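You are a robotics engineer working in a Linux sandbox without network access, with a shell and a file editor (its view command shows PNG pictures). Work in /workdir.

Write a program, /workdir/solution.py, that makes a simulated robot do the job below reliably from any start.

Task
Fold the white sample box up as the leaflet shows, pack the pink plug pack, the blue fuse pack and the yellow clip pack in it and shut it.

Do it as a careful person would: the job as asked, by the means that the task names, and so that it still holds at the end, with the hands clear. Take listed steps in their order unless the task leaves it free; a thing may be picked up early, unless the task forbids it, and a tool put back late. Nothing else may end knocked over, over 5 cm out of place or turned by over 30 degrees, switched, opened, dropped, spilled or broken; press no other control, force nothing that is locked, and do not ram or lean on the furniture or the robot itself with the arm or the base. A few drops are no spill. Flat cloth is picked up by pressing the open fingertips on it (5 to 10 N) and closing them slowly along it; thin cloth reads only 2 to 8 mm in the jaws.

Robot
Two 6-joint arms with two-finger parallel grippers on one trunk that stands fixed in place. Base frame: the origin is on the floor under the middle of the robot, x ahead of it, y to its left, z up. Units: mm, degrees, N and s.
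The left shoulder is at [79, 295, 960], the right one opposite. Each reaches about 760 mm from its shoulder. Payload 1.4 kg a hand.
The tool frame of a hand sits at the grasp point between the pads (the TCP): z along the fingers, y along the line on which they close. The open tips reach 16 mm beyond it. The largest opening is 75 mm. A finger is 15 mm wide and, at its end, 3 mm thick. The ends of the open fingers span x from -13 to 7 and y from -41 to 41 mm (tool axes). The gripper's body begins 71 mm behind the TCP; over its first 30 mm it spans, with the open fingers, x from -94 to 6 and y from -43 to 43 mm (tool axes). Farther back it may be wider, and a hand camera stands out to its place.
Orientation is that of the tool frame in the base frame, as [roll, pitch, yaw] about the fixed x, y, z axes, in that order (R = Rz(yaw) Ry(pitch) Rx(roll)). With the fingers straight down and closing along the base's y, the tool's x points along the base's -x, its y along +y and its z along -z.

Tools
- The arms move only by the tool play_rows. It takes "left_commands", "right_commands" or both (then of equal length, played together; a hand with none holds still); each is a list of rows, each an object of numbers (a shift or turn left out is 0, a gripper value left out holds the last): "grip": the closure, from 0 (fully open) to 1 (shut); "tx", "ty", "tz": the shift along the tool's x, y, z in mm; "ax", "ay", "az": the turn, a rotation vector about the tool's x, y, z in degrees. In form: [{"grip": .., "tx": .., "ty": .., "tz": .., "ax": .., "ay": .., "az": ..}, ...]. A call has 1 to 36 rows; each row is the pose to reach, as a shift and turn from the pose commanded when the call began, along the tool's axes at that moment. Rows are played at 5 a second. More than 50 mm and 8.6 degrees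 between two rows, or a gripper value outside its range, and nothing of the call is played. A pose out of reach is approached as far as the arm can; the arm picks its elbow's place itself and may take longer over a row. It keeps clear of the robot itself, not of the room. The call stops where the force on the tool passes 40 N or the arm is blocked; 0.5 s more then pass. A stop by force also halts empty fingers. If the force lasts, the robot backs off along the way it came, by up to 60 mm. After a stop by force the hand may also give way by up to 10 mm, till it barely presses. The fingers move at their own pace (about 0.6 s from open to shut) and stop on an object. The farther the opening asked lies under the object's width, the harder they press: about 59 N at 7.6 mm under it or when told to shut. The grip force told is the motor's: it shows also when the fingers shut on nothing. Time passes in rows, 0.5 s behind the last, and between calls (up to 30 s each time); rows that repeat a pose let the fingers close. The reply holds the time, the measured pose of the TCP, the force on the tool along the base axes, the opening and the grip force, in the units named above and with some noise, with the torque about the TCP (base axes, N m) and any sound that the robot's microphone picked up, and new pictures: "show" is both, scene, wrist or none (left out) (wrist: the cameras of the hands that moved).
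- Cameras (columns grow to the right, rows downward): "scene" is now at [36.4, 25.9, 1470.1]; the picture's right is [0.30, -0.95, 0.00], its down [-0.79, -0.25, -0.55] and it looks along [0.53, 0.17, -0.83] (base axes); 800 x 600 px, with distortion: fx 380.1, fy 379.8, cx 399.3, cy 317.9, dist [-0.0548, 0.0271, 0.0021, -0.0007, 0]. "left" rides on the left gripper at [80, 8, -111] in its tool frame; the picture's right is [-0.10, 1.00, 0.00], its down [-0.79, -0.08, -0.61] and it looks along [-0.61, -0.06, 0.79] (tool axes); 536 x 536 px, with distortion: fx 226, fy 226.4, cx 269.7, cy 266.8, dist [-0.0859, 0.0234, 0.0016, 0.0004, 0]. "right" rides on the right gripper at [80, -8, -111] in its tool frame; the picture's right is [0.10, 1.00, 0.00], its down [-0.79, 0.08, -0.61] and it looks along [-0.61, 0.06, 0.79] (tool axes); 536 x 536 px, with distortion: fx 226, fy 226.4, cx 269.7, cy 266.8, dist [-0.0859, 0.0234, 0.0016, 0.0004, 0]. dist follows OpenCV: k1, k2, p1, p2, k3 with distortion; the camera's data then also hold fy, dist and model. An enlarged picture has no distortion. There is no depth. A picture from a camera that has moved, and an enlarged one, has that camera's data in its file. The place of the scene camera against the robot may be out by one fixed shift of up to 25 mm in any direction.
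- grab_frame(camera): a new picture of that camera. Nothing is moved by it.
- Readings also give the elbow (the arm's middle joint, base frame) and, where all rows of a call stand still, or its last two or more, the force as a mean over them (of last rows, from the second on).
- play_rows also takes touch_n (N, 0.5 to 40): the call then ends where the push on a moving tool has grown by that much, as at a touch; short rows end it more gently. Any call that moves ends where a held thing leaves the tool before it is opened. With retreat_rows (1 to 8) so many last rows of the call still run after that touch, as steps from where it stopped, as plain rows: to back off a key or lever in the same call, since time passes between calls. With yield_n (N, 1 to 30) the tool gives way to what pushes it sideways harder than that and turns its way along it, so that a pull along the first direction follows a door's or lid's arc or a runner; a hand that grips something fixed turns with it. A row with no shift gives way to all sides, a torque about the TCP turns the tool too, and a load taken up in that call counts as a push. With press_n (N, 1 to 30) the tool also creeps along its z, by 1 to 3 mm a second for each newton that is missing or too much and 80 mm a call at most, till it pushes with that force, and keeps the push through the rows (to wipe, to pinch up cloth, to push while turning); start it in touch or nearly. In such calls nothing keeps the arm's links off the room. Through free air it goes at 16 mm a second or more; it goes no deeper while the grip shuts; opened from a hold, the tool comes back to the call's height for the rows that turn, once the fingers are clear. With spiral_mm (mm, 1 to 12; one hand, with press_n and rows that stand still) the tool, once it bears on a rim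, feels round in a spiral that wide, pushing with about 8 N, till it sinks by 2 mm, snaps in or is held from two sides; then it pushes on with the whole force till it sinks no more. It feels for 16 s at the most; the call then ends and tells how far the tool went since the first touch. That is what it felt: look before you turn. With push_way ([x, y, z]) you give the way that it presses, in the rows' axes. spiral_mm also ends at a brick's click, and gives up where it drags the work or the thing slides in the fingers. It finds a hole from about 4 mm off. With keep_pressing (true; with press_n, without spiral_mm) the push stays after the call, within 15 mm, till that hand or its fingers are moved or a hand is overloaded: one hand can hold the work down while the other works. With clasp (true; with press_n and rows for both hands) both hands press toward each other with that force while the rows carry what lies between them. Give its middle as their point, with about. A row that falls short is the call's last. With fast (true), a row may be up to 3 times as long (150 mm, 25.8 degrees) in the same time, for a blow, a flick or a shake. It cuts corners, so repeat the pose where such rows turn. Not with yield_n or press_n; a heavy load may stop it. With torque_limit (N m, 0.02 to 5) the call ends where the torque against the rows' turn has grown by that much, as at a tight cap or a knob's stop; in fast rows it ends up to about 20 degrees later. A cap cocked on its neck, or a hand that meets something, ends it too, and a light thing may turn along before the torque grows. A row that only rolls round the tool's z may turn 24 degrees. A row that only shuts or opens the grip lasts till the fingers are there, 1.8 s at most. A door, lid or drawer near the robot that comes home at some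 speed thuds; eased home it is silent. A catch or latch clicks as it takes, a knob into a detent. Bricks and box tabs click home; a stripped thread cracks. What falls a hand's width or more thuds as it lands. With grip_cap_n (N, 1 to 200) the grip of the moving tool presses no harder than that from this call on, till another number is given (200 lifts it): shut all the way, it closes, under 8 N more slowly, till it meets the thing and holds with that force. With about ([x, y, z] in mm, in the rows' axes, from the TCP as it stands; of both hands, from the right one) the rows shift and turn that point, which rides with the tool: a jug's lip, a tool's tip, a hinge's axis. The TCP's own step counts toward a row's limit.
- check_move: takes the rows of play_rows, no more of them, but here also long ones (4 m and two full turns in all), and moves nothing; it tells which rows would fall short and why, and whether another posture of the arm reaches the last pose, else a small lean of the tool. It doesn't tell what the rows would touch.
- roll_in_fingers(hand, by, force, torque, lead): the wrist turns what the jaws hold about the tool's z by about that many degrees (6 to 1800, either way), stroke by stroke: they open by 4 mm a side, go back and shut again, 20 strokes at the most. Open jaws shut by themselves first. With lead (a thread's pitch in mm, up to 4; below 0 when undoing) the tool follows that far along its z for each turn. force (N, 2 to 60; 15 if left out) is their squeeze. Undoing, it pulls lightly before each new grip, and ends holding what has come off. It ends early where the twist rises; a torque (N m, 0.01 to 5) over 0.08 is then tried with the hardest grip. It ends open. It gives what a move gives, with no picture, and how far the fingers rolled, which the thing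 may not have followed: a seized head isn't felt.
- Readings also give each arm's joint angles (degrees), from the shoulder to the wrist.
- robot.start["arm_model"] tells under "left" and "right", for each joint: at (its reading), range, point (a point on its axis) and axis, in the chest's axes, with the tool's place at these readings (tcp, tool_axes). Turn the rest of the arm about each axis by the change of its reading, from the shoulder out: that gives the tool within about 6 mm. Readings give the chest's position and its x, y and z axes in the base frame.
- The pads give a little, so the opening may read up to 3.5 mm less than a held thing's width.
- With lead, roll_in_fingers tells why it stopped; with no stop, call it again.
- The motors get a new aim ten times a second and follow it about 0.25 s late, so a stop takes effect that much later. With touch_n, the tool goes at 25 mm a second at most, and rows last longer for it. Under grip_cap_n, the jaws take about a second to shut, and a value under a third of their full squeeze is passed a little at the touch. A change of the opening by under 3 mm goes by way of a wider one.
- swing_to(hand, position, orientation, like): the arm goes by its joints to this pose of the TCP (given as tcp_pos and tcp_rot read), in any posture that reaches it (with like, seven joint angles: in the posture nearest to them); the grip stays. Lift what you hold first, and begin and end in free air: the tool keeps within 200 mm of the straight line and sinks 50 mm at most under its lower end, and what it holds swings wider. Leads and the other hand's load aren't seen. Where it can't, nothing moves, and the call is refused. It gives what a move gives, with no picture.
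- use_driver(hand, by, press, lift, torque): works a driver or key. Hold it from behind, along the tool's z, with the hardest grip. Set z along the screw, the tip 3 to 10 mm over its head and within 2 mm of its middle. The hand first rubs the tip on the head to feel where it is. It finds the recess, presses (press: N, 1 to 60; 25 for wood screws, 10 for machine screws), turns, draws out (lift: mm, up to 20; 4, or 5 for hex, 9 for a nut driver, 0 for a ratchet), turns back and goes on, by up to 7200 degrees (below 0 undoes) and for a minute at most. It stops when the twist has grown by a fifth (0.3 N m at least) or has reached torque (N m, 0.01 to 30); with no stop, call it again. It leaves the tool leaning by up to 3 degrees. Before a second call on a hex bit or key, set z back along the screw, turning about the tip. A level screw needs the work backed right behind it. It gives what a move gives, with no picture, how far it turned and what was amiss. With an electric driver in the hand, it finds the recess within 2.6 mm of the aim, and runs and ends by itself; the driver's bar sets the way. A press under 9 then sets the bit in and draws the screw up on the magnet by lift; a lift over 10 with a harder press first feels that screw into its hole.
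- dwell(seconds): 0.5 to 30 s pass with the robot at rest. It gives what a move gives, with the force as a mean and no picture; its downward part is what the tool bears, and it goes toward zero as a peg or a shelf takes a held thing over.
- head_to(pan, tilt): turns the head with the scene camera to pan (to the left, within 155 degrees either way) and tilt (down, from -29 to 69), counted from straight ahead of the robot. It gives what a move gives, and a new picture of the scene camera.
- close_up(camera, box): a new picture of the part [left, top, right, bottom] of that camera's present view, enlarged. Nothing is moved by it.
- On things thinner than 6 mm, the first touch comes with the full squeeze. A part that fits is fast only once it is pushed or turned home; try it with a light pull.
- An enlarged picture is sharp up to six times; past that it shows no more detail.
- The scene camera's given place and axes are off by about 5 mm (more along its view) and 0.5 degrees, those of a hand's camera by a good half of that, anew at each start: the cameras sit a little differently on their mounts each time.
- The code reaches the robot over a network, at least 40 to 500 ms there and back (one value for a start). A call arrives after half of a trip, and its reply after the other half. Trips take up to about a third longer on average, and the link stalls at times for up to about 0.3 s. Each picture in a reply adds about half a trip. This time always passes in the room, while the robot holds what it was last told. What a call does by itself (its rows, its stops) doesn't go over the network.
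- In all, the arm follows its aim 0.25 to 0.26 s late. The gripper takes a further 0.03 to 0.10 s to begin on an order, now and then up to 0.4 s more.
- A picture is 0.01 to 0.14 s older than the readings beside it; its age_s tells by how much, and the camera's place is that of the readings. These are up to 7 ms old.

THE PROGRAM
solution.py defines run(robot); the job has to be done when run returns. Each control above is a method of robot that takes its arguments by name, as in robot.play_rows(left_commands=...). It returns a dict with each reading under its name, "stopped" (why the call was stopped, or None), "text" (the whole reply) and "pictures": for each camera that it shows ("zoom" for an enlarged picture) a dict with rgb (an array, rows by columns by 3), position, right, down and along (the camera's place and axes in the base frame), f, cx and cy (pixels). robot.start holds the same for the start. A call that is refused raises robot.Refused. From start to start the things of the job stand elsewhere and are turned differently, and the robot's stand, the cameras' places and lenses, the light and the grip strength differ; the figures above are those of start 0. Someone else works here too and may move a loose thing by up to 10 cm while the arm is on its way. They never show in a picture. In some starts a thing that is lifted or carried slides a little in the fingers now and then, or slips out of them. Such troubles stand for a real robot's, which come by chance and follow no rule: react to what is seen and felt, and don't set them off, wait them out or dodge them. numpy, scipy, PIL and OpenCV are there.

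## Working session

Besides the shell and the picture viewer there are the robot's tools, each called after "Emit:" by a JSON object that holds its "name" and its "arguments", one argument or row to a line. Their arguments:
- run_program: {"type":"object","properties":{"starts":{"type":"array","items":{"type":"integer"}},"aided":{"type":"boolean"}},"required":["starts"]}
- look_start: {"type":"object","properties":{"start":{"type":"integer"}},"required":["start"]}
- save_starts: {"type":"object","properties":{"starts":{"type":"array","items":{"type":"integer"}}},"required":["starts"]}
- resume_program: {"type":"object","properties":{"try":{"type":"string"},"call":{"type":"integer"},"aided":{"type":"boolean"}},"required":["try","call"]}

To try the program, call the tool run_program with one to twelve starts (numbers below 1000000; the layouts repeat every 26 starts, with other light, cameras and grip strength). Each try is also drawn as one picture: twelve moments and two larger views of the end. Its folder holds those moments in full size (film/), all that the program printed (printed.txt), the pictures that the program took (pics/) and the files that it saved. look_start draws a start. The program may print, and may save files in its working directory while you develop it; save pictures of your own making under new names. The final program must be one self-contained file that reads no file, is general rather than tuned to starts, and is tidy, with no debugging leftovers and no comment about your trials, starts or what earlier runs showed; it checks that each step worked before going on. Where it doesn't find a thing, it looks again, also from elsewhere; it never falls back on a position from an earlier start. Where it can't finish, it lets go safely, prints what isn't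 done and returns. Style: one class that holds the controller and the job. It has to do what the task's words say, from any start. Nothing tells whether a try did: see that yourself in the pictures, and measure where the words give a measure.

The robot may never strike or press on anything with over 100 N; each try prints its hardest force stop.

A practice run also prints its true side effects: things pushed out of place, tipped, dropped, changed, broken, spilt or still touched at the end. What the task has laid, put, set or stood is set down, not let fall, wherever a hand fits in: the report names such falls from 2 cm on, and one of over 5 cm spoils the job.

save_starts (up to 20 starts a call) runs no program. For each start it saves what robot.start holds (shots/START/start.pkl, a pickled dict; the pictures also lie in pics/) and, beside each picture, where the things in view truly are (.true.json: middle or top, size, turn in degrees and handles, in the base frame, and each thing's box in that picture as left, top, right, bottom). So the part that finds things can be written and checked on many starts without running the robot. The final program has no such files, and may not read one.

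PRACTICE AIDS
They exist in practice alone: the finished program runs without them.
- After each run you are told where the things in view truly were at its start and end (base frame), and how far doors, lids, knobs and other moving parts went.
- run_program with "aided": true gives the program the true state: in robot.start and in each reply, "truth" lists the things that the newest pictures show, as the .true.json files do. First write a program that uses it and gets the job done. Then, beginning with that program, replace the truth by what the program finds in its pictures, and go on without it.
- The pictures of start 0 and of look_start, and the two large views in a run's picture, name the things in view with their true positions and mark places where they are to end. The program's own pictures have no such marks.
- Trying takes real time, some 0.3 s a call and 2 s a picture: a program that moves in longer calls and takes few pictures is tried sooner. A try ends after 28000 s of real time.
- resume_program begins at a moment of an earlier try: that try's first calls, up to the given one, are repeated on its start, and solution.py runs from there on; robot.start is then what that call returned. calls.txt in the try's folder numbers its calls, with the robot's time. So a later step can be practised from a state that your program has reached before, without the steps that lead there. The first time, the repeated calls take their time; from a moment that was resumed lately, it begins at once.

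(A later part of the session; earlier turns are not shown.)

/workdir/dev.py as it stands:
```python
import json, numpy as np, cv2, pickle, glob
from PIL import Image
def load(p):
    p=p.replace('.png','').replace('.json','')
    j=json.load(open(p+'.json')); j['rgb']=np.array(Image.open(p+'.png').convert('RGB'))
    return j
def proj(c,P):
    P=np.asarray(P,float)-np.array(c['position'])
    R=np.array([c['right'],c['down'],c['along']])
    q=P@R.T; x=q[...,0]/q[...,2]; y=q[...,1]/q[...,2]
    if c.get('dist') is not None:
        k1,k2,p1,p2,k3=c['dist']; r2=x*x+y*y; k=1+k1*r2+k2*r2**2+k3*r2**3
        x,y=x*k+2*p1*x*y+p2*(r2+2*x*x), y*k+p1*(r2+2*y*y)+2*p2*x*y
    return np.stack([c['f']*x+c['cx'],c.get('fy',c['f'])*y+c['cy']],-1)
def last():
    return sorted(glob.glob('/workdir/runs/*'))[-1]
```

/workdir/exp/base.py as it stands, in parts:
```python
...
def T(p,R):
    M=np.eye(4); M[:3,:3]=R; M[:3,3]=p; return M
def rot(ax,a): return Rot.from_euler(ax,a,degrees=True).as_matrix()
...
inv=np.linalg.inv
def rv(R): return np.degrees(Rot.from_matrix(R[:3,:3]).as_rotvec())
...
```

```bash
cd /workdir; cat > ba.py <<'E'
from dev import *
exec(open('exp/base.py').read())
np.set_printoptions(precision=2,suppress=True,linewidth=200)
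from scipy.optimize import least_squares
from scipy.ndimage import map_coordinates
# half outline, counter-clockwise chains (x>0), outward normal = right of direction
CH=[[(0,-151),(21,-151),(23,-154),(54,-154),(56,-151),(66,-151),(68.7,-111.3),(68.7,-105)],
    [(73,-104.6),(73,-66)],[(75,-60),(75,-113.2),(103,-113.2),(112.7,-93),(112.7,-58.2)],[(114.5,-58.2),(114.5,58.2)],
    [(112.7,58.2),(112.7,88),(103,108.2),(75,108.2),(75,60)],[(71.5,62),(71.5,104.7)],
    [(68,110.5),(74,112),(80,116),(87,123),(94,134),(102,148),(102,197),(68,209.5)],[(62,217.6),(50.5,252),(0,252)],
    [(20.5,-56.5),(20.5,-52),(57,-52),(57,-56.5),(20.5,-56.5)]]
def samples(CH,sp=4):
    P=[];N=[];I=[];k=0
    for c in CH:
        c=np.array(c,float)
        for a,b in zip(c[:-1],c[1:]):
            L=np.linalg.norm(b-a); n=max(1,int(L/sp)); t=(b-a)/L
            for u in (np.arange(n)+.5)/n:
                for m in (1,-1):
                    P.append((a+(b-a)*u)*[m,1]);N.append([t[1]*m,-t[0]]);I.append(k)
            k+=1
    z=np.zeros((len(P),1))
    return np.c_[P,z],np.c_[N,z],np.array(I)
def campose(c): return T(c['position'],Rot.from_matrix(np.array([c['right'],c['down'],c['along']]).T).as_matrix())
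def pj(c,M,P): return proj(dict(c,position=M[:3,3],right=M[:3,0],down=M[:3,1],along=M[:3,2]),P)
def dM(x): return T(x[:3],Rot.from_rotvec(np.radians(x[3:6])).as_matrix())
def sil(M,P,N):
    Q=P.copy(); Q[:,2]=np.where(((M[:3,3]-P)*N).sum(1)>0,0,3); return Q
def geo(c,M,P,N,hand):
    Q=sil(M,P,N); t=np.cross([0,0,1],N); uv=pj(c,M,Q); d=pj(c,M,Q+t*.5)-uv; n=np.c_[-d[:,1],d[:,0]]; n/=np.linalg.norm(n,axis=1)[:,None]
    s=((pj(c,M,Q+N)-uv)*n).sum(1); n*=np.sign(s)[:,None]
    q=(Q-M[:3,3])@M[:3,:3]; h,w=c['rgb'].shape[:2]
    ok=(q[:,2]>0.4*np.linalg.norm(q,axis=1))&(uv>6).all(1)&(uv<[w-6,h-6]).all(1)
    if hand: ok&=~((uv[:,1]>225)&(abs(uv[:,0]-272)<70+(uv[:,1]-225))&((abs(uv[:,0]-272)>50)|(uv[:,1]>330)))
    return Q,uv,n,ok,abs(s)
def fit(c,M,P,N,hand=True):
    g=c['rgb'].astype(np.float32).min(2); g1=cv2.GaussianBlur(g,(0,0),0.7); g4=cv2.GaussianBlur(g,(0,0),3)
    S=lambda im,uv: map_coordinates(im,[uv[...,1],uv[...,0]],order=1,mode='nearest')
    best=None
    for az in ((-4,-2,0,2,4) if hand else (0,)):
      for ax in np.arange(-7,7.1,1)*(1 if hand else .25):
        for ay in np.arange(-7,7.1,1)*(1 if hand else .25):
            M2=M@dM([0,0,0,ax,ay,az]); Q,uv,n,ok,_=geo(c,M2,P[::5],N[::5],hand)
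            sc=np.clip(S(g4,uv-5*n)-S(g4,uv+5*n),-20,80)[ok].sum()
            if best is None or sc>best[0]: best=(sc,M2)
    M=best[1]
    for r in (12,8,5,3,3):
        Q,uv,n,ok,s=geo(c,M,P,N,hand); t=np.arange(-r,r+.01,.25)
        G=S(g1,uv[:,None]+n[:,None]*(t-1)[:,None])-S(g1,uv[:,None]+n[:,None]*(t+1)[:,None])
        k=(G*np.exp(-.5*(t/r/1.2)**2)).argmax(1) if r>3 else G.argmax(1); ok&=(G.max(1)>20)&(k>0)&(k<len(t)-1); e=uv+n*t[k][:,None]
        f=lambda x:((pj(c,M@dM(x),Q[ok])-e[ok])*n[ok]).sum(1)
        o=least_squares(f,np.zeros(6),loss='cauchy',f_scale=r/6); M=M@dM(o.x)
    return M,ok,-o.fun,s[ok],Q
if __name__=='__main__':
    P,N,I=samples(CH,3)
    acc=[];out=[]
    for s,pose in ((2,(438.55,36.56,9.38)),(10,(374.6,131.08,-7.47))):
        D=pickle.load(open(f'runs/004_start{s}/data.pkl','rb'))[0]; W=T([*pose[:2],750],rot('z',pose[2]))
        for h,r,c,_ in D:
            M0=inv(W)@campose(c); M,ok,res,sc,Q=fit(c,M0,P,N,h!='scene')
            acc.append(np.c_[np.nonzero(ok)[0],res/sc,sc,Q[ok,2],np.full(len(sc),h=='scene')])
            if r:
                H=T(r[h+'_tcp_pos'],rot('xyz',r[h+'_tcp_rot'])); Ht=W@M@inv(campose(c))@H
                print(s,h,ok.sum(),'%.2f'%np.median(abs(res)),'dp',Ht[:3,3]-H[:3,3],'rot',rv(Ht@inv(H)),'tool',(inv(H)@Ht)[:3,3],rv(inv(H)@Ht),np.round(r[h+'_joint angles']).astype(int))
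                out.append((s,h,r,Ht))
            else: print(s,h,ok.sum(),np.median(abs(res)),(W@M)[:3,3]-c['position'],rv(M@inv(M0)))
    pickle.dump((np.vstack(acc),out),open('ba.pkl','wb'))
E
python3 ba.py
```

```text
2 scene 568 0.2555324025389257 [-9.07 -9.5  -9.09] [ 0.28 -1.23 -0.09]
2 left 537 0.26 dp [-2.84 -8.54  2.66] rot [-5.43 -3.87  0.13] tool [ 4.06 -8.04 -2.62] [ 5.95 -3.01 -0.18] [28 48  0 47 84 90 36]
2 left 391 0.26 dp [-2.1  -7.94  3.42] rot [-5.51 -3.8   0.15] tool [ 3.26 -7.55 -3.39] [ 6.02 -2.92 -0.16] [28 49  0 63 67 90 36]
2 left 312 0.28 dp [-2.01 -8.62  4.4 ] rot [-5.43 -3.58  0.13] tool [ 3.28 -8.23 -4.37] [ 5.92 -2.71 -0.15] [28 53  0 70 56 90 36]
2 left 321 0.26 dp [-1.9  -7.07  2.96] rot [-5.8  -2.67  0.31] tool [-0.68 -7.3  -2.93] [ 4.51 -4.52 -0.31] [33 62  0 53 65 90 13]
2 left 264 0.43 dp [ -2.24 -10.7    1.04] rot [-5.74 -2.23  0.2 ] tool [-6.83 -8.53 -1.03] [ 1.93 -5.84 -0.21] [ 36  63   0  52  65  90 -14]
2 left 206 0.27 dp [ -3.28 -10.8    0.7 ] rot [-6.11 -1.93  0.32] tool [-10.13  -4.99  -0.72] [-0.91 -6.34 -0.3 ] [ 38  60   0  59  61  90 -42]
2 left 196 0.24 dp [ -2.82 -10.34   9.97] rot [-5.59 -3.01 -0.75] tool [-12.55  -4.44  -6.09] [-1.72 -5.98  1.44] [ 34  45   0  85  36  76 -46]
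2 left 212 0.26 dp [-3.34 -8.13 17.27] rot [-4.77 -4.04 -1.01] tool [-16.81  -4.57  -8.49] [-1.85 -5.34  2.85] [ 28  38   0 104  11  59 -46]
2 left 328 0.26 dp [-3.59 -3.6  12.6 ] rot [-4.98 -4.3  -0.71] tool [  3.97  -8.17 -10.11] [ 5.56 -2.9   2.11] [25 45  0 86 34 69 36]
2 left 283 0.25 dp [-6.65  1.92 16.37] rot [-4.31 -5.15 -0.92] tool [  6.29  -9.4  -13.71] [ 5.04 -2.52  3.77] [ 19  43   0 100  12  52  37]
2 left 377 0.41 dp [-7.28 -9.65 14.46] rot [-4.78 -3.67 -1.51] tool [  1.75 -13.69 -12.83] [ 5.43 -3.02  0.19] [ 38  25   0 120   3  93  41]
2 left 246 0.25 dp [-3.78 -4.41 15.23] rot [-4.4  -3.96 -1.65] tool [ -2.43  -8.9  -13.44] [ 5.22 -3.21  0.51] [27 41  0 93 14 88 32]
2 left 395 0.26 dp [-1.89 -7.93  3.26] rot [-5.46 -3.78  0.22] tool [ 3.1  -7.55 -3.24] [ 5.99 -2.88 -0.23] [28 48  0 65 66 90 36]
2 left 289 0.26 dp [-2.65 -4.29 10.69] rot [-5.09 -3.95 -0.48] tool [ 3.33 -7.18 -8.78] [ 5.64 -2.76  1.51] [26 47  0 81 41 74 36]
2 right 463 0.25 dp [-1.66 -0.77 -3.71] rot [-0.08 -1.4   1.25] tool [ 1.77 -0.58  3.7 ] [ 0.25 -1.37 -1.26] [36 49  0 43 87 90 29]
2 right 423 0.25 dp [-0.76 -1.69 -3.24] rot [-0.15 -1.26  1.26] tool [ 1.   -1.6   3.22] [ 0.29 -1.22 -1.28] [36 49  0 61 69 90 29]
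2 right 303 0.26 dp [ 0.35 -2.26 -2.83] rot [-0.16 -0.97  1.26] tool [-0.03 -2.31  2.81] [ 0.26 -0.93 -1.27] [36 53  0 68 59 90 29]
2 right 292 0.25 dp [ 1.24  0.22 -3.64] rot [-0.09 -0.49  1.55] tool [-1.12 -0.58  3.64] [ 0.37 -0.33 -1.55] [35 50  0 75 55 90 -2]
2 right 191 0.25 dp [ 3.24  0.05 -1.91] rot [-0.64 -1.29  1.26] tool [-1.31 -2.97  1.91] [ 1.44  0.09 -1.26] [ 38  49   0  77  54  90 -30]
2 right 247 0.28 dp [ 3.99  1.67 -1.42] rot [-0.57 -1.26  1.28] tool [-1.17 -4.16  1.41] [ 1.19  0.72 -1.28] [ 40  45   0  84  51  90 -57]
2 right 354 0.25 dp [ 3.45  1.76 -0.2 ] rot [-0.63 -1.31  1.52] tool [-1.18 -3.64  0.64] [ 0.64  0.79 -1.84] [ 33  37   0  97  37  72 -63]
2 right 427 0.26 dp [ 3.68  0.17 -0.46] rot [-0.59 -1.52  1.27] tool [ 0.51 -3.67  0.16] [ 0.29  0.78 -1.89] [ 25  34   0 107  25  53 -67]
2 right 412 0.28 dp [-1.72 -0.39 -3.64] rot [-0.22 -1.75  1.42] tool [ 1.79 -1.69  3.21] [ 0.44 -0.93 -2.01] [24 41  0 90 42 66 18]
2 right 447 0.48 dp [-2.11  0.35 -5.6 ] rot [-0.1  -2.23  1.24] tool [ 2.09 -3.5   4.4 ] [ 0.37 -0.69 -2.43] [18 42  0 96 32 46 14]
2 right 393 0.26 dp [ 0.86 -2.31 -4.26] rot [-0.37 -1.84  1.11] tool [ 1.3  -3.68  3.  ] [ 0.07 -1.23 -1.8 ] [ 33  15   0 131   3  82  23]
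2 right 376 0.50 dp [-1.49 -0.46 -3.23] rot [-0.56 -2.03  1.16] tool [ 2.77 -1.04  2.02] [ 0.23 -1.34 -1.99] [ 26  34   0 101  15  79  17]
2 right 421 0.25 dp [-0.28 -1.61 -3.42] rot [-0.08 -1.25  1.27] tool [ 0.51 -1.59  3.4 ] [ 0.23 -1.22 -1.28] [36 49  0 61 69 90 29]
2 right 340 0.27 dp [-0.71 -0.84 -4.22] rot [-0.24 -1.35  1.39] tool [ 0.79 -2.12  3.73] [ 0.41 -0.77 -1.75] [25 42  0 86 45 71 19]
10 scene 568 0.2765347778108865 [-1.08  6.39 -7.22] [-0.12 -0.89 -0.8 ]
10 left 534 0.26 dp [-2.56 -4.87 -1.61] rot [-0.64 -5.91  3.1 ] tool [ 1.84 -5.18  1.63] [-0.21 -5.95 -3.08] [20 25  0 85 70 90 12]
10 left 447 0.26 dp [-1.79 -4.74 -0.51] rot [-0.7  -5.78  3.  ] tool [ 1.1  -4.94  0.52] [-0.15 -5.83 -2.98] [20 30  0 96 54 90 12]
10 left 277 0.28 dp [-1.69 -4.99  0.36] rot [-0.64 -5.72  2.98] tool [ 0.98 -5.18 -0.34] [-0.19 -5.77 -2.95] [ 20  36   0 101  43  90  12]
10 left 319 0.27 dp [-1.68 -5.57  0.57] rot [-1.36 -5.22  3.05] tool [-2.07 -5.44 -0.55] [-2.12 -4.97 -3.03] [29 39  0 97 44 90 -8]
10 left 256 0.48 dp [-1.86 -6.94  0.92] rot [-1.46 -4.93  3.07] tool [-5.69 -4.39 -0.93] [-3.97 -3.25 -3.08] [ 32  38   0  99  43  90 -35]
10 left 216 0.35 dp [-0.92 -7.07  2.51] rot [-1.68 -4.33  3.46] tool [-7.13 -0.01 -2.52] [-4.5  -1.12 -3.46] [ 34  35   0 105  41  90 -63]
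10 left 200 0.24 dp [-1.13 -4.36  5.12] rot [-1.01 -3.96  2.94] tool [-5.93 -0.56 -3.31] [-4.81 -0.48 -1.39] [ 26  29   0 114  32  71 -71]
10 left 178 0.25 dp [-1.11  6.21  4.78] rot [-0.35 -3.36  2.32] tool [ 1.53 -1.95 -7.51] [-4.08  0.11  0.39] [ 17  28   0 119  26  51 -79]
10 left 274 0.26 dp [-2.37 -1.78  0.76] rot [ 0.12 -4.3   2.84] tool [ 2.08 -2.23  0.2 ] [-0.77 -5.04 -0.76] [ 16  34   0 104  38  65   9]
10 left 272 0.25 dp [-4.6   0.55 -1.09] rot [ 0.89 -3.37  2.36] tool [4.63 0.7  0.84] [-1.35 -3.95  0.57] [  9  38   0 106  35  46   1]
10 left 373 0.31 dp [-3.09 -3.28  7.37] rot [-1.92 -4.63  3.24] tool [-0.75 -6.18 -5.99] [-0.24 -5.76 -1.54] [ 22   7   0 144   0  76  13]
10 left 228 0.25 dp [-1.92 -2.72  8.33] rot [-1.48 -3.95  3.02] tool [-2.15 -5.61 -6.66] [-0.45 -4.94 -1.51] [ 18  27   0 116   9  74  10]
10 left 447 0.27 dp [-1.89 -4.32 -0.29] rot [-0.66 -5.78  3.12] tool [ 1.28 -4.54  0.31] [-0.15 -5.83 -3.09] [20 30  0 96 53 90 12]
10 left 261 0.26 dp [-1.99 -2.91  0.39] rot [-0.03 -4.54  2.92] tool [ 1.57 -3.1   0.7 ] [-0.6  -5.23 -1.22] [ 18  34   0 102  40  71  11]
10 right 495 0.25 dp [ 4.55 -7.35 -3.79] rot [-3.52 -0.18  0.09] tool [-5.2  -6.96  3.69] [ 3.48 -0.55 -0.2 ] [44 48  0 44 85 90 50]
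10 right 401 0.26 dp [ 4.27 -8.37 -2.52] rot [-3.87  0.15  0.26] tool [-5.15 -7.87  2.49] [ 3.86 -0.27 -0.26] [44 48  0 64 68 90 50]
10 right 301 0.32 dp [  5.73 -10.16  -1.49] rot [-3.81  0.45  0.06] tool [-6.77 -9.51  1.42] [ 3.84  0.04 -0.09] [44 51  0 70 58 90 50]
10 right 317 0.24 dp [ 4.38 -7.75 -0.18] rot [-3.67  0.41  0.46] tool [-0.9  -8.86  0.17] [ 3.2   1.85 -0.46] [44 47  0 79 54 90 20]
10 right 155 0.27 dp [ 6.36 -8.51 -0.92] rot [-3.78  0.84  0.48] tool [  3.07 -10.17   0.91] [ 1.57  3.54 -0.5 ] [46 48  0 78 54 90 -7]
10 right 99 0.29 dp [ 6.19 -8.27 -1.09] rot [-3.91 -0.   -0.08] tool [ 7.49 -7.11  1.07] [0.46 3.88 0.08] [ 49  46   0  81  53  90 -34]
10 right 145 0.39 dp [ 2.13 -9.35 -2.42] rot [-4.34  0.62 -0.05] tool [ 9.36 -3.11 -0.75] [-0.13  4.38  0.1 ] [ 44  33   0 103  28  78 -38]
10 right 345 0.43 dp [ 1.83 -9.77 -6.28] rot [-3.19  1.25 -0.2 ] tool [11.34 -2.83 -1.29] [-0.57  3.3   0.73] [ 38  26   0 123   1  63 -38]
10 right 511 0.26 dp [ 2.61 -7.   -5.06] rot [-3.46  1.14 -0.03] tool [-3.24 -8.24  1.72] [3.56 0.72 0.34] [ 34  31   0 107  25  71  42]
10 right 488 0.26 dp [ 3.33 -5.05 -7.51] rot [-3.1   1.69 -0.42] tool [-3.81 -8.62  2.03] [3.27 0.67 1.24] [ 28  30   0 121   0  55  44]
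10 right 490 0.50 dp [  5.89 -11.5   -7.41] rot [-3.59 -0.02 -0.8 ] tool [ -3.3  -13.51   5.33] [ 3.56 -0.11 -0.89] [ 52  15   0 131   3  99  51]
10 right 268 0.37 dp [ 5.21 -6.74 -8.86] rot [-3.    0.78 -0.24] tool [-1.55 -9.4   7.76] [ 2.87  0.79 -0.88] [ 37  28   0 112   8  91  38]
10 right 400 0.26 dp [ 5.38 -8.9  -2.14] rot [-3.77  0.1   0.15] tool [-6.22 -8.33  2.17] [ 3.75 -0.28 -0.2 ] [44 47  0 64 68 90 50]
10 right 404 0.26 dp [ 2.58 -7.15 -4.33] rot [-3.6   1.03 -0.01] tool [-3.33 -7.9   1.75] [3.69 0.6  0.22] [ 35  33   0 102  31  75  43]
```

```bash
cd /workdir; cat > ba2.py <<'E'
from ba import *
acc,out=pickle.load(open('ba.pkl','rb'))
P,N,I=samples(CH,3)
E=[(a,b) for c in CH for a,b in zip(c[:-1],c[1:])]
idx=acc[:,0].astype(int)
for k,e in enumerate(E):
    s=''
    for sc in (0,1):
      for z in (0,3):
        m=(I[idx]==k)&(acc[:,3]==z)&(acc[:,2]>0.7)&(acc[:,4]==sc)
        s+=' %5.2f(%3d)'%(np.median(acc[m,1]) if m.any() else 0,m.sum())
    print(s,e)
E
python3 ba2.py; cat > kin.py <<'E'
from ba import *
acc,out=pickle.load(open('ba.pkl','rb'))
def fk(m,q):
    M=np.eye(4); ax=[];pt=[]
    for i in (0,1,3,4,5,6):
        a=np.array(m['axis'][i]); a=a/np.linalg.norm(a); p=np.array(m['point'][i]); R=Rot.from_rotvec(a*np.radians(q[i]-m['at'][i])).as_matrix()
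        ax.append(M[:3,:3]@a); pt.append(M[:3,:3]@p+M[:3,3]+[0,0,960])
        M=M@T(p-R@p,R)
    return T([0,0,960],np.eye(3))@M@T(m['tcp'],Rot.from_matrix(np.array(m['tool_axes']).T).as_matrix()),np.array(ax),np.array(pt)
J=[0,1,3,4,5,6]
for s in (2,10):
    am=pickle.load(open(f'runs/004_start{s}/data.pkl','rb'))[2]
    for h in ('left','right'):
        D=[(np.array(r[h+'_joint angles']),T(r[h+'_tcp_pos'],rot('xyz',r[h+'_tcp_rot'])),Ht) for s_,h_,r,Ht in out if s_==s and h_==h]
        print(s,h,'fk vs read',np.abs([fk(am[h],q)[0][:3,3]-H[:3,3] for q,H,_ in D]).max(0))
        for name,sig in (('off',[3]*6+[.01]*3+[.001]*3+[3]*3+[.3]*3+[.001]*6),('off+base',[3]*6+[30]*3+[.01]*3+[3]*3+[.3]*3+[.001]*6),('off+base6',[3]*6+[30]*3+[3]*3+[3]*3+[.3]*3+[.001]*6),('off+tool',[3]*6+[.01]*3+[.01]*3+[30]*3+[3]*3+[.001]*6),('off+gain',[3]*6+[.01]*3+[.01]*3+[3]*3+[.3]*3+[2]*6),('all',[3]*6+[10]*3+[1]*3+[3]*3+[.3]*3+[1]*6)):
            sig=np.array(sig)
            def res(u):
                x=u*sig; r=[]
                for q,H,Ht in D:
                    q2=q.copy(); q2[J]+=x[:6]+x[18:]*(q[J]-D[0][0][J])/57
                    M=dM(x[6:12]); F=fk(am[h],q2)[0]; F[2,3]-=960; F=M@F; F[2,3]+=960; F=F@dM(x[12:18])
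                    r+=[*(F[:3,3]-Ht[:3,3])/.7,*rv(F@inv(Ht))/.2]
                return np.r_[r,u]
            o=least_squares(res,np.zeros(24)); r=o.fun[:-24].reshape(-1,6)*([.7]*3+[.2]*3)
            x=o.x*sig
            print('  ',name,r.std(0),x[sig>.05].round(1).tolist())
E
python3 kin.py
```

```text
  0.01(190)  0.29(192)  0.17( 14)  0.00( 14) ((0, -151), (21, -151))
 -0.70( 20) -0.41( 45) -0.79(  2) -1.25(  2) ((21, -151), (23, -154))
  0.12(267)  0.04(293)  0.31( 20)  0.00( 20) ((23, -154), (54, -154))
  0.64( 28)  0.68( 27)  0.41(  2)  0.37(  2) ((54, -154), (56, -151))
  0.15( 70)  0.04( 76)  0.38(  6)  0.17(  6) ((56, -151), (66, -151))
 -0.01(471) -0.00(221) -0.18( 26) -0.41( 26) ((66, -151), (68.7, -111.3))
  0.20( 67) -0.20( 25)  0.09(  4) -0.51(  4) ((68.7, -111.3), (68.7, -105))
 -0.17(425) -0.69(249) -0.18( 24) -0.41( 24) ((73, -104.6), (73, -66))
 -1.55(312) -0.19(600) -1.11( 34) -0.75( 34) ((75, -60), (75, -113.2))
 -0.67(270) -0.27(196) -0.15( 18) -0.17( 18) ((75, -113.2), (103, -113.2))
 -0.14(119) -0.12(218) -0.15( 14) -0.20( 14) ((103, -113.2), (112.7, -93))
  0.00(131) -0.12(339)  0.00( 22) -0.03( 22) ((112.7, -93), (112.7, -58.2))
  0.01(455) -0.00(1332)  0.00( 76)  0.00( 76) ((114.5, -58.2), (114.5, 58.2))
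 -0.00(107) -0.17(188) -0.15( 18)  0.09( 18) ((112.7, 58.2), (112.7, 88))
  0.15( 14) -0.03(185)  0.01( 14)  0.40( 14) ((112.7, 88), (103, 108.2))
  0.00(  0)  0.23(218)  0.00(  0)  0.40( 36) ((103, 108.2), (75, 108.2))
 -1.13(222) -0.01(490) -1.19( 32) -0.66( 32) ((75, 108.2), (75, 60))
  0.02(443) -0.01(251) -0.01( 28) -0.21( 28) ((71.5, 62), (71.5, 104.7))
 -0.92( 59)  0.00(  0) -1.02(  6) -0.72(  2) ((68, 110.5), (74, 112))
 -0.76( 33) -0.36( 26) -0.85(  6) -0.68(  2) ((74, 112), (80, 116))
 -0.68( 49) -0.50( 28) -0.43(  6) -0.49(  6) ((80, 116), (87, 123))
 -0.31( 60) -0.50( 48) -0.18(  8) -0.34(  8) ((87, 123), (94, 134))
 -0.31( 70) -0.65( 54) -0.18( 10) -0.28( 10) ((94, 134), (102, 148))
 -0.01(113)  0.10(183) -0.02( 32)  0.00( 32) ((102, 148), (102, 197))
  0.00(  0)  0.23(106)  0.00(  0)  0.67( 48) ((102, 197), (68, 209.5))
  0.36(  8)  0.41(151)  0.02( 24) -0.03( 24) ((62, 217.6), (50.5, 252))
  0.00(  0) -0.03(150)  0.00(  0) -0.29( 64) ((50.5, 252), (0, 252))
 -0.27( 32) -0.18( 41) -0.08(  2) -0.29(  2) ((20.5, -56.5), (20.5, -52))
 -0.61(386)  0.00(415) -0.23( 24)  0.15( 24) ((20.5, -52), (57, -52))
 -1.91( 16) -0.73( 36) -1.75(  2) -1.46(  2) ((57, -52), (57, -56.5))
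 -1.38(416) -0.29(409) -0.16( 24) -0.01( 24) ((57, -56.5), (20.5, -56.5))
2 left fk vs read [0.39 0.65 0.39]
   off [2.71 3.11 2.33 0.31 0.32 0.21] [-0.3, -5.0, 6.5, -6.5, -3.2, -0.2, 0.8, 0.0, 5.4, 0.1, -0.6, 0.0]
   off+base [0.48 1.17 0.91 0.12 0.23 0.17] [-1.5, -0.2, 0.5, -5.6, -3.2, -1.2, -23.2, -0.5, 5.5, -0.5, 0.4, 0.4, 0.2, -0.1, 0.0]
   off+base6 [0.36 1.05 0.88 0.11 0.22 0.14] [-0.3, -0.1, 0.4, -5.5, -3.8, -1.0, -17.3, -1.7, 2.3, 0.5, -0.4, 1.2, -0.9, 0.8, 0.6, 0.2, -0.2, 0.0]
   off+tool [2.66 3.11 2.33 0.33 0.32 0.21] [-0.3, -4.9, 6.5, -6.5, -3.3, -0.1, 0.7, 0.1, 5.5, 0.1, -0.7, 0.1]
   off+gain [0.91 1.57 0.77 0.37 0.17 0.35] [-0.3, -5.3, 7.8, -7.5, -3.2, -0.2, 1.9, 1.6, 5.5, 0.1, -0.4, -0.0, 3.2, 0.4, -1.5, -0.7, -0.8, -0.4]
   all [0.48 1.02 0.44 0.1  0.18 0.13] [-0.5, -1.2, 2.0, -5.8, -3.8, -1.0, -15.6, -2.6, -3.5, 0.4, -0.5, 0.9, -1.1, 0.8, -0.3, 0.2, -0.2, 0.0, 0.1, -0.3, -1.0, -0.8, -0.2, -0.1]
2 right fk vs read [0.49 0.46 0.46]
   off [0.86 0.75 1.07 0.14 0.33 0.16] [0.6, -0.6, 1.0, -1.4, 1.1, -0.9, 1.4, -2.7, 1.7, -0.3, 0.1, 0.0]
   off+base [0.67 0.74 1.12 0.13 0.31 0.16] [0.3, -0.4, 0.4, -1.0, 1.1, -1.1, -2.7, 0.9, -2.4, 1.1, -2.3, 0.9, -0.3, 0.2, 0.0]
   off+base6 [0.56 0.76 0.95 0.09 0.29 0.11] [0.2, 0.4, 0.5, -0.8, 0.4, -1.1, -3.0, 1.5, -6.1, -0.1, -1.2, 0.1, 0.7, -2.7, 0.3, -0.4, 0.1, 0.0]
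   off+tool [0.85 0.76 1.08 0.14 0.33 0.15] [0.6, -0.6, 1.0, -1.4, 1.1, -0.5, 1.4, -3.1, 1.8, -0.3, 0.1, -0.4]
   off+gain [0.73 0.71 1.08 0.11 0.32 0.14] [0.7, -0.5, 1.6, -1.8, 1.2, -0.8, 1.2, -2.7, -0.2, -0.4, 0.1, 0.0, -0.2, -0.5, -0.4, 0.2, 0.2, -0.0]
   all [0.39 0.63 0.9  0.08 0.29 0.08] [0.3, -0.9, 1.2, -0.6, 0.5, -1.1, -0.6, 2.7, -12.9, -0.3, -0.8, 0.0, 0.4, -2.5, -1.9, -0.4, 0.1, 0.0, -0.6, 0.4, -0.4, -0.3, 0.1, -0.0]
10 left fk vs read [0.42 0.33 0.6 ]
   off [2.2  2.49 1.58 0.27 0.39 0.15] [1.2, -3.4, 5.3, -7.0, 1.5, 4.0, 1.5, 1.8, -3.1, -0.2, -0.4, -0.1]
   off+base [0.58 1.38 1.17 0.16 0.26 0.15] [-0.1, -0.4, 0.1, -4.8, 1.6, 2.8, -20.1, -0.7, -1.6, 1.7, 0.4, -2.9, 0.2, -0.3, -0.0]
   off+base6 [0.56 1.45 1.01 0.16 0.23 0.11] [0.4, -0.6, 0.2, -4.9, 1.0, 3.0, -17.4, -0.9, -4.6, 0.7, -0.1, 0.5, 1.6, 1.0, -2.5, 0.2, -0.3, -0.0]
   off+tool [2.2  2.46 1.57 0.28 0.39 0.15] [1.2, -3.3, 5.3, -7.0, 1.5, 2.0, 1.5, 0.2, -3.3, -0.2, -0.5, -2.0]
   off+gain [0.95 1.46 0.99 0.33 0.36 0.33] [1.1, -3.9, 5.5, -6.7, 1.5, 3.9, 2.9, 1.8, -0.6, -0.1, -0.2, -0.1, 2.9, 1.4, -0.4, 0.1, -0.5, -0.3]
   all [0.68 1.46 0.82 0.15 0.18 0.12] [0.6, -1.8, 1.4, -5.1, 1.0, 3.0, -13.1, -2.4, -8.0, 0.6, -0.1, 0.6, 1.5, 0.9, -3.2, 0.2, -0.3, -0.0, 0.4, 0.4, -0.6, -0.6, 0.1, -0.1]
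10 right fk vs read [0.65 0.45 0.58]
   off [2.02 1.78 1.76 0.26 0.36 0.3 ] [-0.2, 2.1, -2.1, 2.7, 2.6, -0.5, -1.2, 0.9, -3.8, -0.3, 0.2, -0.0]
   off+base [1.09 0.84 1.27 0.23 0.24 0.28] [0.9, -0.0, 1.0, 1.9, 2.5, 0.5, 13.9, 0.9, 0.7, -0.7, 0.0, -0.8, -0.2, -0.0, 0.0]
   off+base6 [0.99 0.87 1.06 0.21 0.23 0.17] [0.1, 0.7, 1.0, 2.2, 1.6, 0.5, 9.9, 1.2, -2.9, -0.1, -1.3, 0.7, -1.3, -0.1, -1.1, -0.2, -0.1, 0.0]
   off+tool [2.02 1.77 1.76 0.27 0.35 0.3 ] [-0.2, 2.1, -2.0, 2.7, 2.6, -0.2, -1.2, 0.7, -3.9, -0.3, 0.3, -0.2]
   off+gain [1.17 1.01 1.44 0.32 0.2  0.25] [-0.3, 2.6, -3.2, 3.2, 2.6, -0.5, -0.8, 0.9, -4.6, -0.2, 0.1, -0.0, -1.7, 0.1, 0.6, 0.1, 1.1, 0.1]
   all [0.98 0.83 1.06 0.21 0.21 0.15] [0.2, 0.5, -0.0, 2.7, 1.6, 0.4, 8.8, 0.6, -5.8, -0.4, -0.9, 0.5, -1.2, 0.1, -1.3, -0.2, -0.1, 0.0, -0.5, 0.5, 0.2, -0.2, 0.3, 0.0]
```

```bash
cd /workdir
python3 - <<'E'
from dev import *
exec(open('exp/base.py').read())
log=pickle.load(open('runs/004_start10/log.pkl','rb'))
for tag,r,cmd in log:
    if tag in('go','swing'):
        s=''
        for h in ('left','right'):
            m=T(r[h+'_tcp_pos'],rot('xyz',r[h+'_tcp_rot'])); s+=f" {m[:3,3]-cmd[h][:3,3]} {rv(m@inv(cmd[h]))} {r.get(h+'_mean force')} |"
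        print(s,[k for k in r if 'reach' in k or 'short' in k])
E
```

```text
 [2.2 2.  0. ] [0.8 0.1 0.3] None | [0.1 0.  0. ] [0. 0. 0.] None | []
 [ 1.4  1.8 -0.2] [0.7 0.1 0.2] None | [ 2.  -1.3 -0.3] [-0.6  0.1  0.1] None | []
 [-4.1  1.1  0.7] [-0.2  0.  -0.2] [-0.77, 0.12, -0.4] | [ 1.3 -1.2 -0.7] [-0.5  0.2  0. ] [0.69, -0.35, 0.04] | []
 [ 0.  -0.9  3. ] [-0.3 -0.4 -0.1] [0.32, 0.14, 0.43] | [ 1.3 -1.1 -0.7] [-0.5  0.2  0. ] [0.92, -0.3, 0.27] | []
 [ 0.6 -1.   4.3] [-0.4 -0.4 -0. ] [-0.3, -0.04, 0.31] | [ 1.2 -1.1 -0.7] [-0.5  0.2  0. ] [0.62, 0.15, 0.15] | []
 [-0.1 -0.6  1.2] [-0.3 -0.2  0.4] [-1.35, 0.56, 0.21] | [ 1.1 -1.1 -0.8] [-0.5  0.2  0. ] [0.65, -0.18, 0.0] | []
 [ 0.4  0.2 -0.6] [0.2 0.3 0.6] [0.63, -0.06, -0.32] | [ 1.1 -1.1 -0.8] [-0.5  0.2  0. ] [0.61, 0.13, 0.3] | []
 [ 0.8  1.3 -1.1] [0.1 0.3 0.5] [1.24, -0.54, -0.53] | [ 1.  -1.1 -0.8] [-0.5  0.2  0. ] [0.48, -0.15, 0.39] | []
 [-0.4  0.3 -0.7] [0.3 0.2 0.3] [1.36, -0.97, -0.39] | [ 1.  -1.1 -0.8] [-0.5  0.2  0. ] [0.29, 0.07, 0.15] | []
 [-0.4 -0.2  2.3] [ 0.1 -0.   0.1] [0.4, -0.01, 0.63] | [ 1.  -1.1 -0.8] [-0.5  0.2  0. ] [0.31, 0.1, 0.1] | []
 [-1.1 -1.2  1.1] [-0.2 -0.3 -0.4] [-1.96, 0.2, 0.43] | [ 0.9 -1.  -0.8] [-0.5  0.2 -0.1] [0.24, -0.24, 0.32] | []
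 [-0.4  0.9  2.3] [ 0.5 -0.1  0. ] [-0.51, -0.08, 0.15] | [ 0.9 -1.  -0.8] [-0.5  0.2 -0.1] [0.48, -0.37, 0.43] | []
 [2.  0.1 0.7] [-0.4  0.3 -0.5] [1.03, -0.43, -0.12] | [ 0.8 -1.  -0.8] [-0.5  0.2 -0.1] [0.16, -0.23, 0.22] | []
 [-2.8 -0.6  1.4] [-0.2 -0.1 -0.1] [-0.61, 0.13, -0.12] | [ 0.8 -1.  -0.8] [-0.5  0.2 -0.1] [0.2, 0.05, 0.15] | []
 [-0.2 -0.1  1. ] [-0.3 -0.2  0.1] [-0.33, 0.13, -0.15] | [ 0.6 -0.8 -0.9] [-0.5  0.2 -0.1] [0.23, -0.42, 0.13] | []
 [ 1.2 -0.6  3.4] [ 0.2 -0.1  0.1] [0.22, -0.47, 0.37] | [ 0.6 -0.8 -0.9] [-0.5  0.2 -0.1] [0.37, -0.23, 0.3] | []
 [ 2.6 -2.4 -1.3] [ 0.1 -0.3  0.4] None | [ 0.5 -0.8 -1. ] [-0.5  0.2 -0.1] None | []
 [ 2.6 -2.3 -1.3] [ 0.1 -0.3  0.4] None | [ -23.9 -135.2   16.6] [ 1.9 -1.8  1.9] None | ['right hand out of reach, approached as far as the arm can']
 [ 2.7 -2.3 -1.2] [ 0.1 -0.4  0.4] [-0.37, -0.29, -0.31] | [ -29.1 -140.1   14.4] [ 0.3 -0.1  1.8] [1.17, 1.02, 0.15] | []
 [ 2.7 -2.2 -1.2] [ 0.1 -0.4  0.4] [-0.35, -0.27, -0.43] | [ -28.3 -137.    18.3] [ 0.6 -0.5  1.9] [-0.05, 0.42, 0.41] | []
 [ 2.7 -2.2 -1.2] [ 0.1 -0.4  0.4] [-0.25, -0.93, -0.24] | [ -31.2 -139.7   11.7] [-0.   0.1  1.7] [1.5, 1.54, -0.42] | []
 [ 2.7 -2.1 -1.1] [ 0.1 -0.4  0.4] [-0.45, -0.32, -0.19] | [ -28.  -139.7   14.4] [ 0.4 -0.4  1.5] [1.22, 1.09, 0.21] | []
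 [ 2.7 -2.1 -1.1] [ 0.1 -0.4  0.4] [-0.24, -0.49, -0.23] | [ -27.8 -140.6   11.3] [0.  0.1 1.3] [0.64, 0.67, -0.44] | []
 [ 2.7 -2.1 -1. ] [ 0.1 -0.4  0.4] [-0.21, -0.13, -0.33] | [ -29.7 -140.    12.4] [-0.5  0.1  1.9] [0.62, 0.85, -0.06] | []
 [ 2.7 -2.  -1. ] [ 0.1 -0.4  0.4] [-0.11, -0.57, -0.2] | [ -30.7 -139.8   12.2] [-0.1 -0.1  2. ] [1.46, 1.25, -1.19] | []
 [ 2.7 -1.9 -0.9] [ 0.1 -0.4  0.4] [-0.14, -0.34, -0.54] | [ -29.9 -139.8   13.9] [ 0.3 -0.5  2.4] [-0.57, -0.19, -0.44] | []
 [ 2.7 -1.9 -0.9] [ 0.1 -0.4  0.4] [-0.44, -0.33, -0.5] | [ -28.2 -138.2   11.9] [-0.1 -0.3  1.9] [0.86, 0.63, -0.09] | []
 [ 2.7 -1.9 -0.9] [ 0.1 -0.4  0.4] [-0.27, -0.58, -0.44] | [ -28.9 -139.7   12.7] [ 0.5 -0.3  1.9] [1.06, 0.55, -0.64] | []
 [ 2.7 -2.1 -0.9] [ 0.1 -0.4  0.4] [-0.45, -0.11, -0.32] | [ -28.8 -136.    13.5] [ 0.3 -0.5  1.7] [-1.08, -0.73, -0.03] | []
 [ 2.7 -2.1 -0.8] [ 0.1 -0.4  0.4] [-0.28, -0.56, 0.03] | [ -28.6 -140.7   15.7] [ 0.2 -0.7  2.2] [-1.86, -1.99, -0.2] | []
 [ 2.7 -2.1 -0.8] [ 0.1 -0.4  0.4] [-0.19, -0.35, -0.19] | [ -27.1 -139.9   12.9] [-0.  -0.2  1.8] [0.42, 0.41, -0.14] | []
 [ 2.7 -2.  -0.8] [ 0.1 -0.4  0.4] None | [ -10.8 -144.1    8.3] [ 0.  -0.9  1.8] None | []
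```

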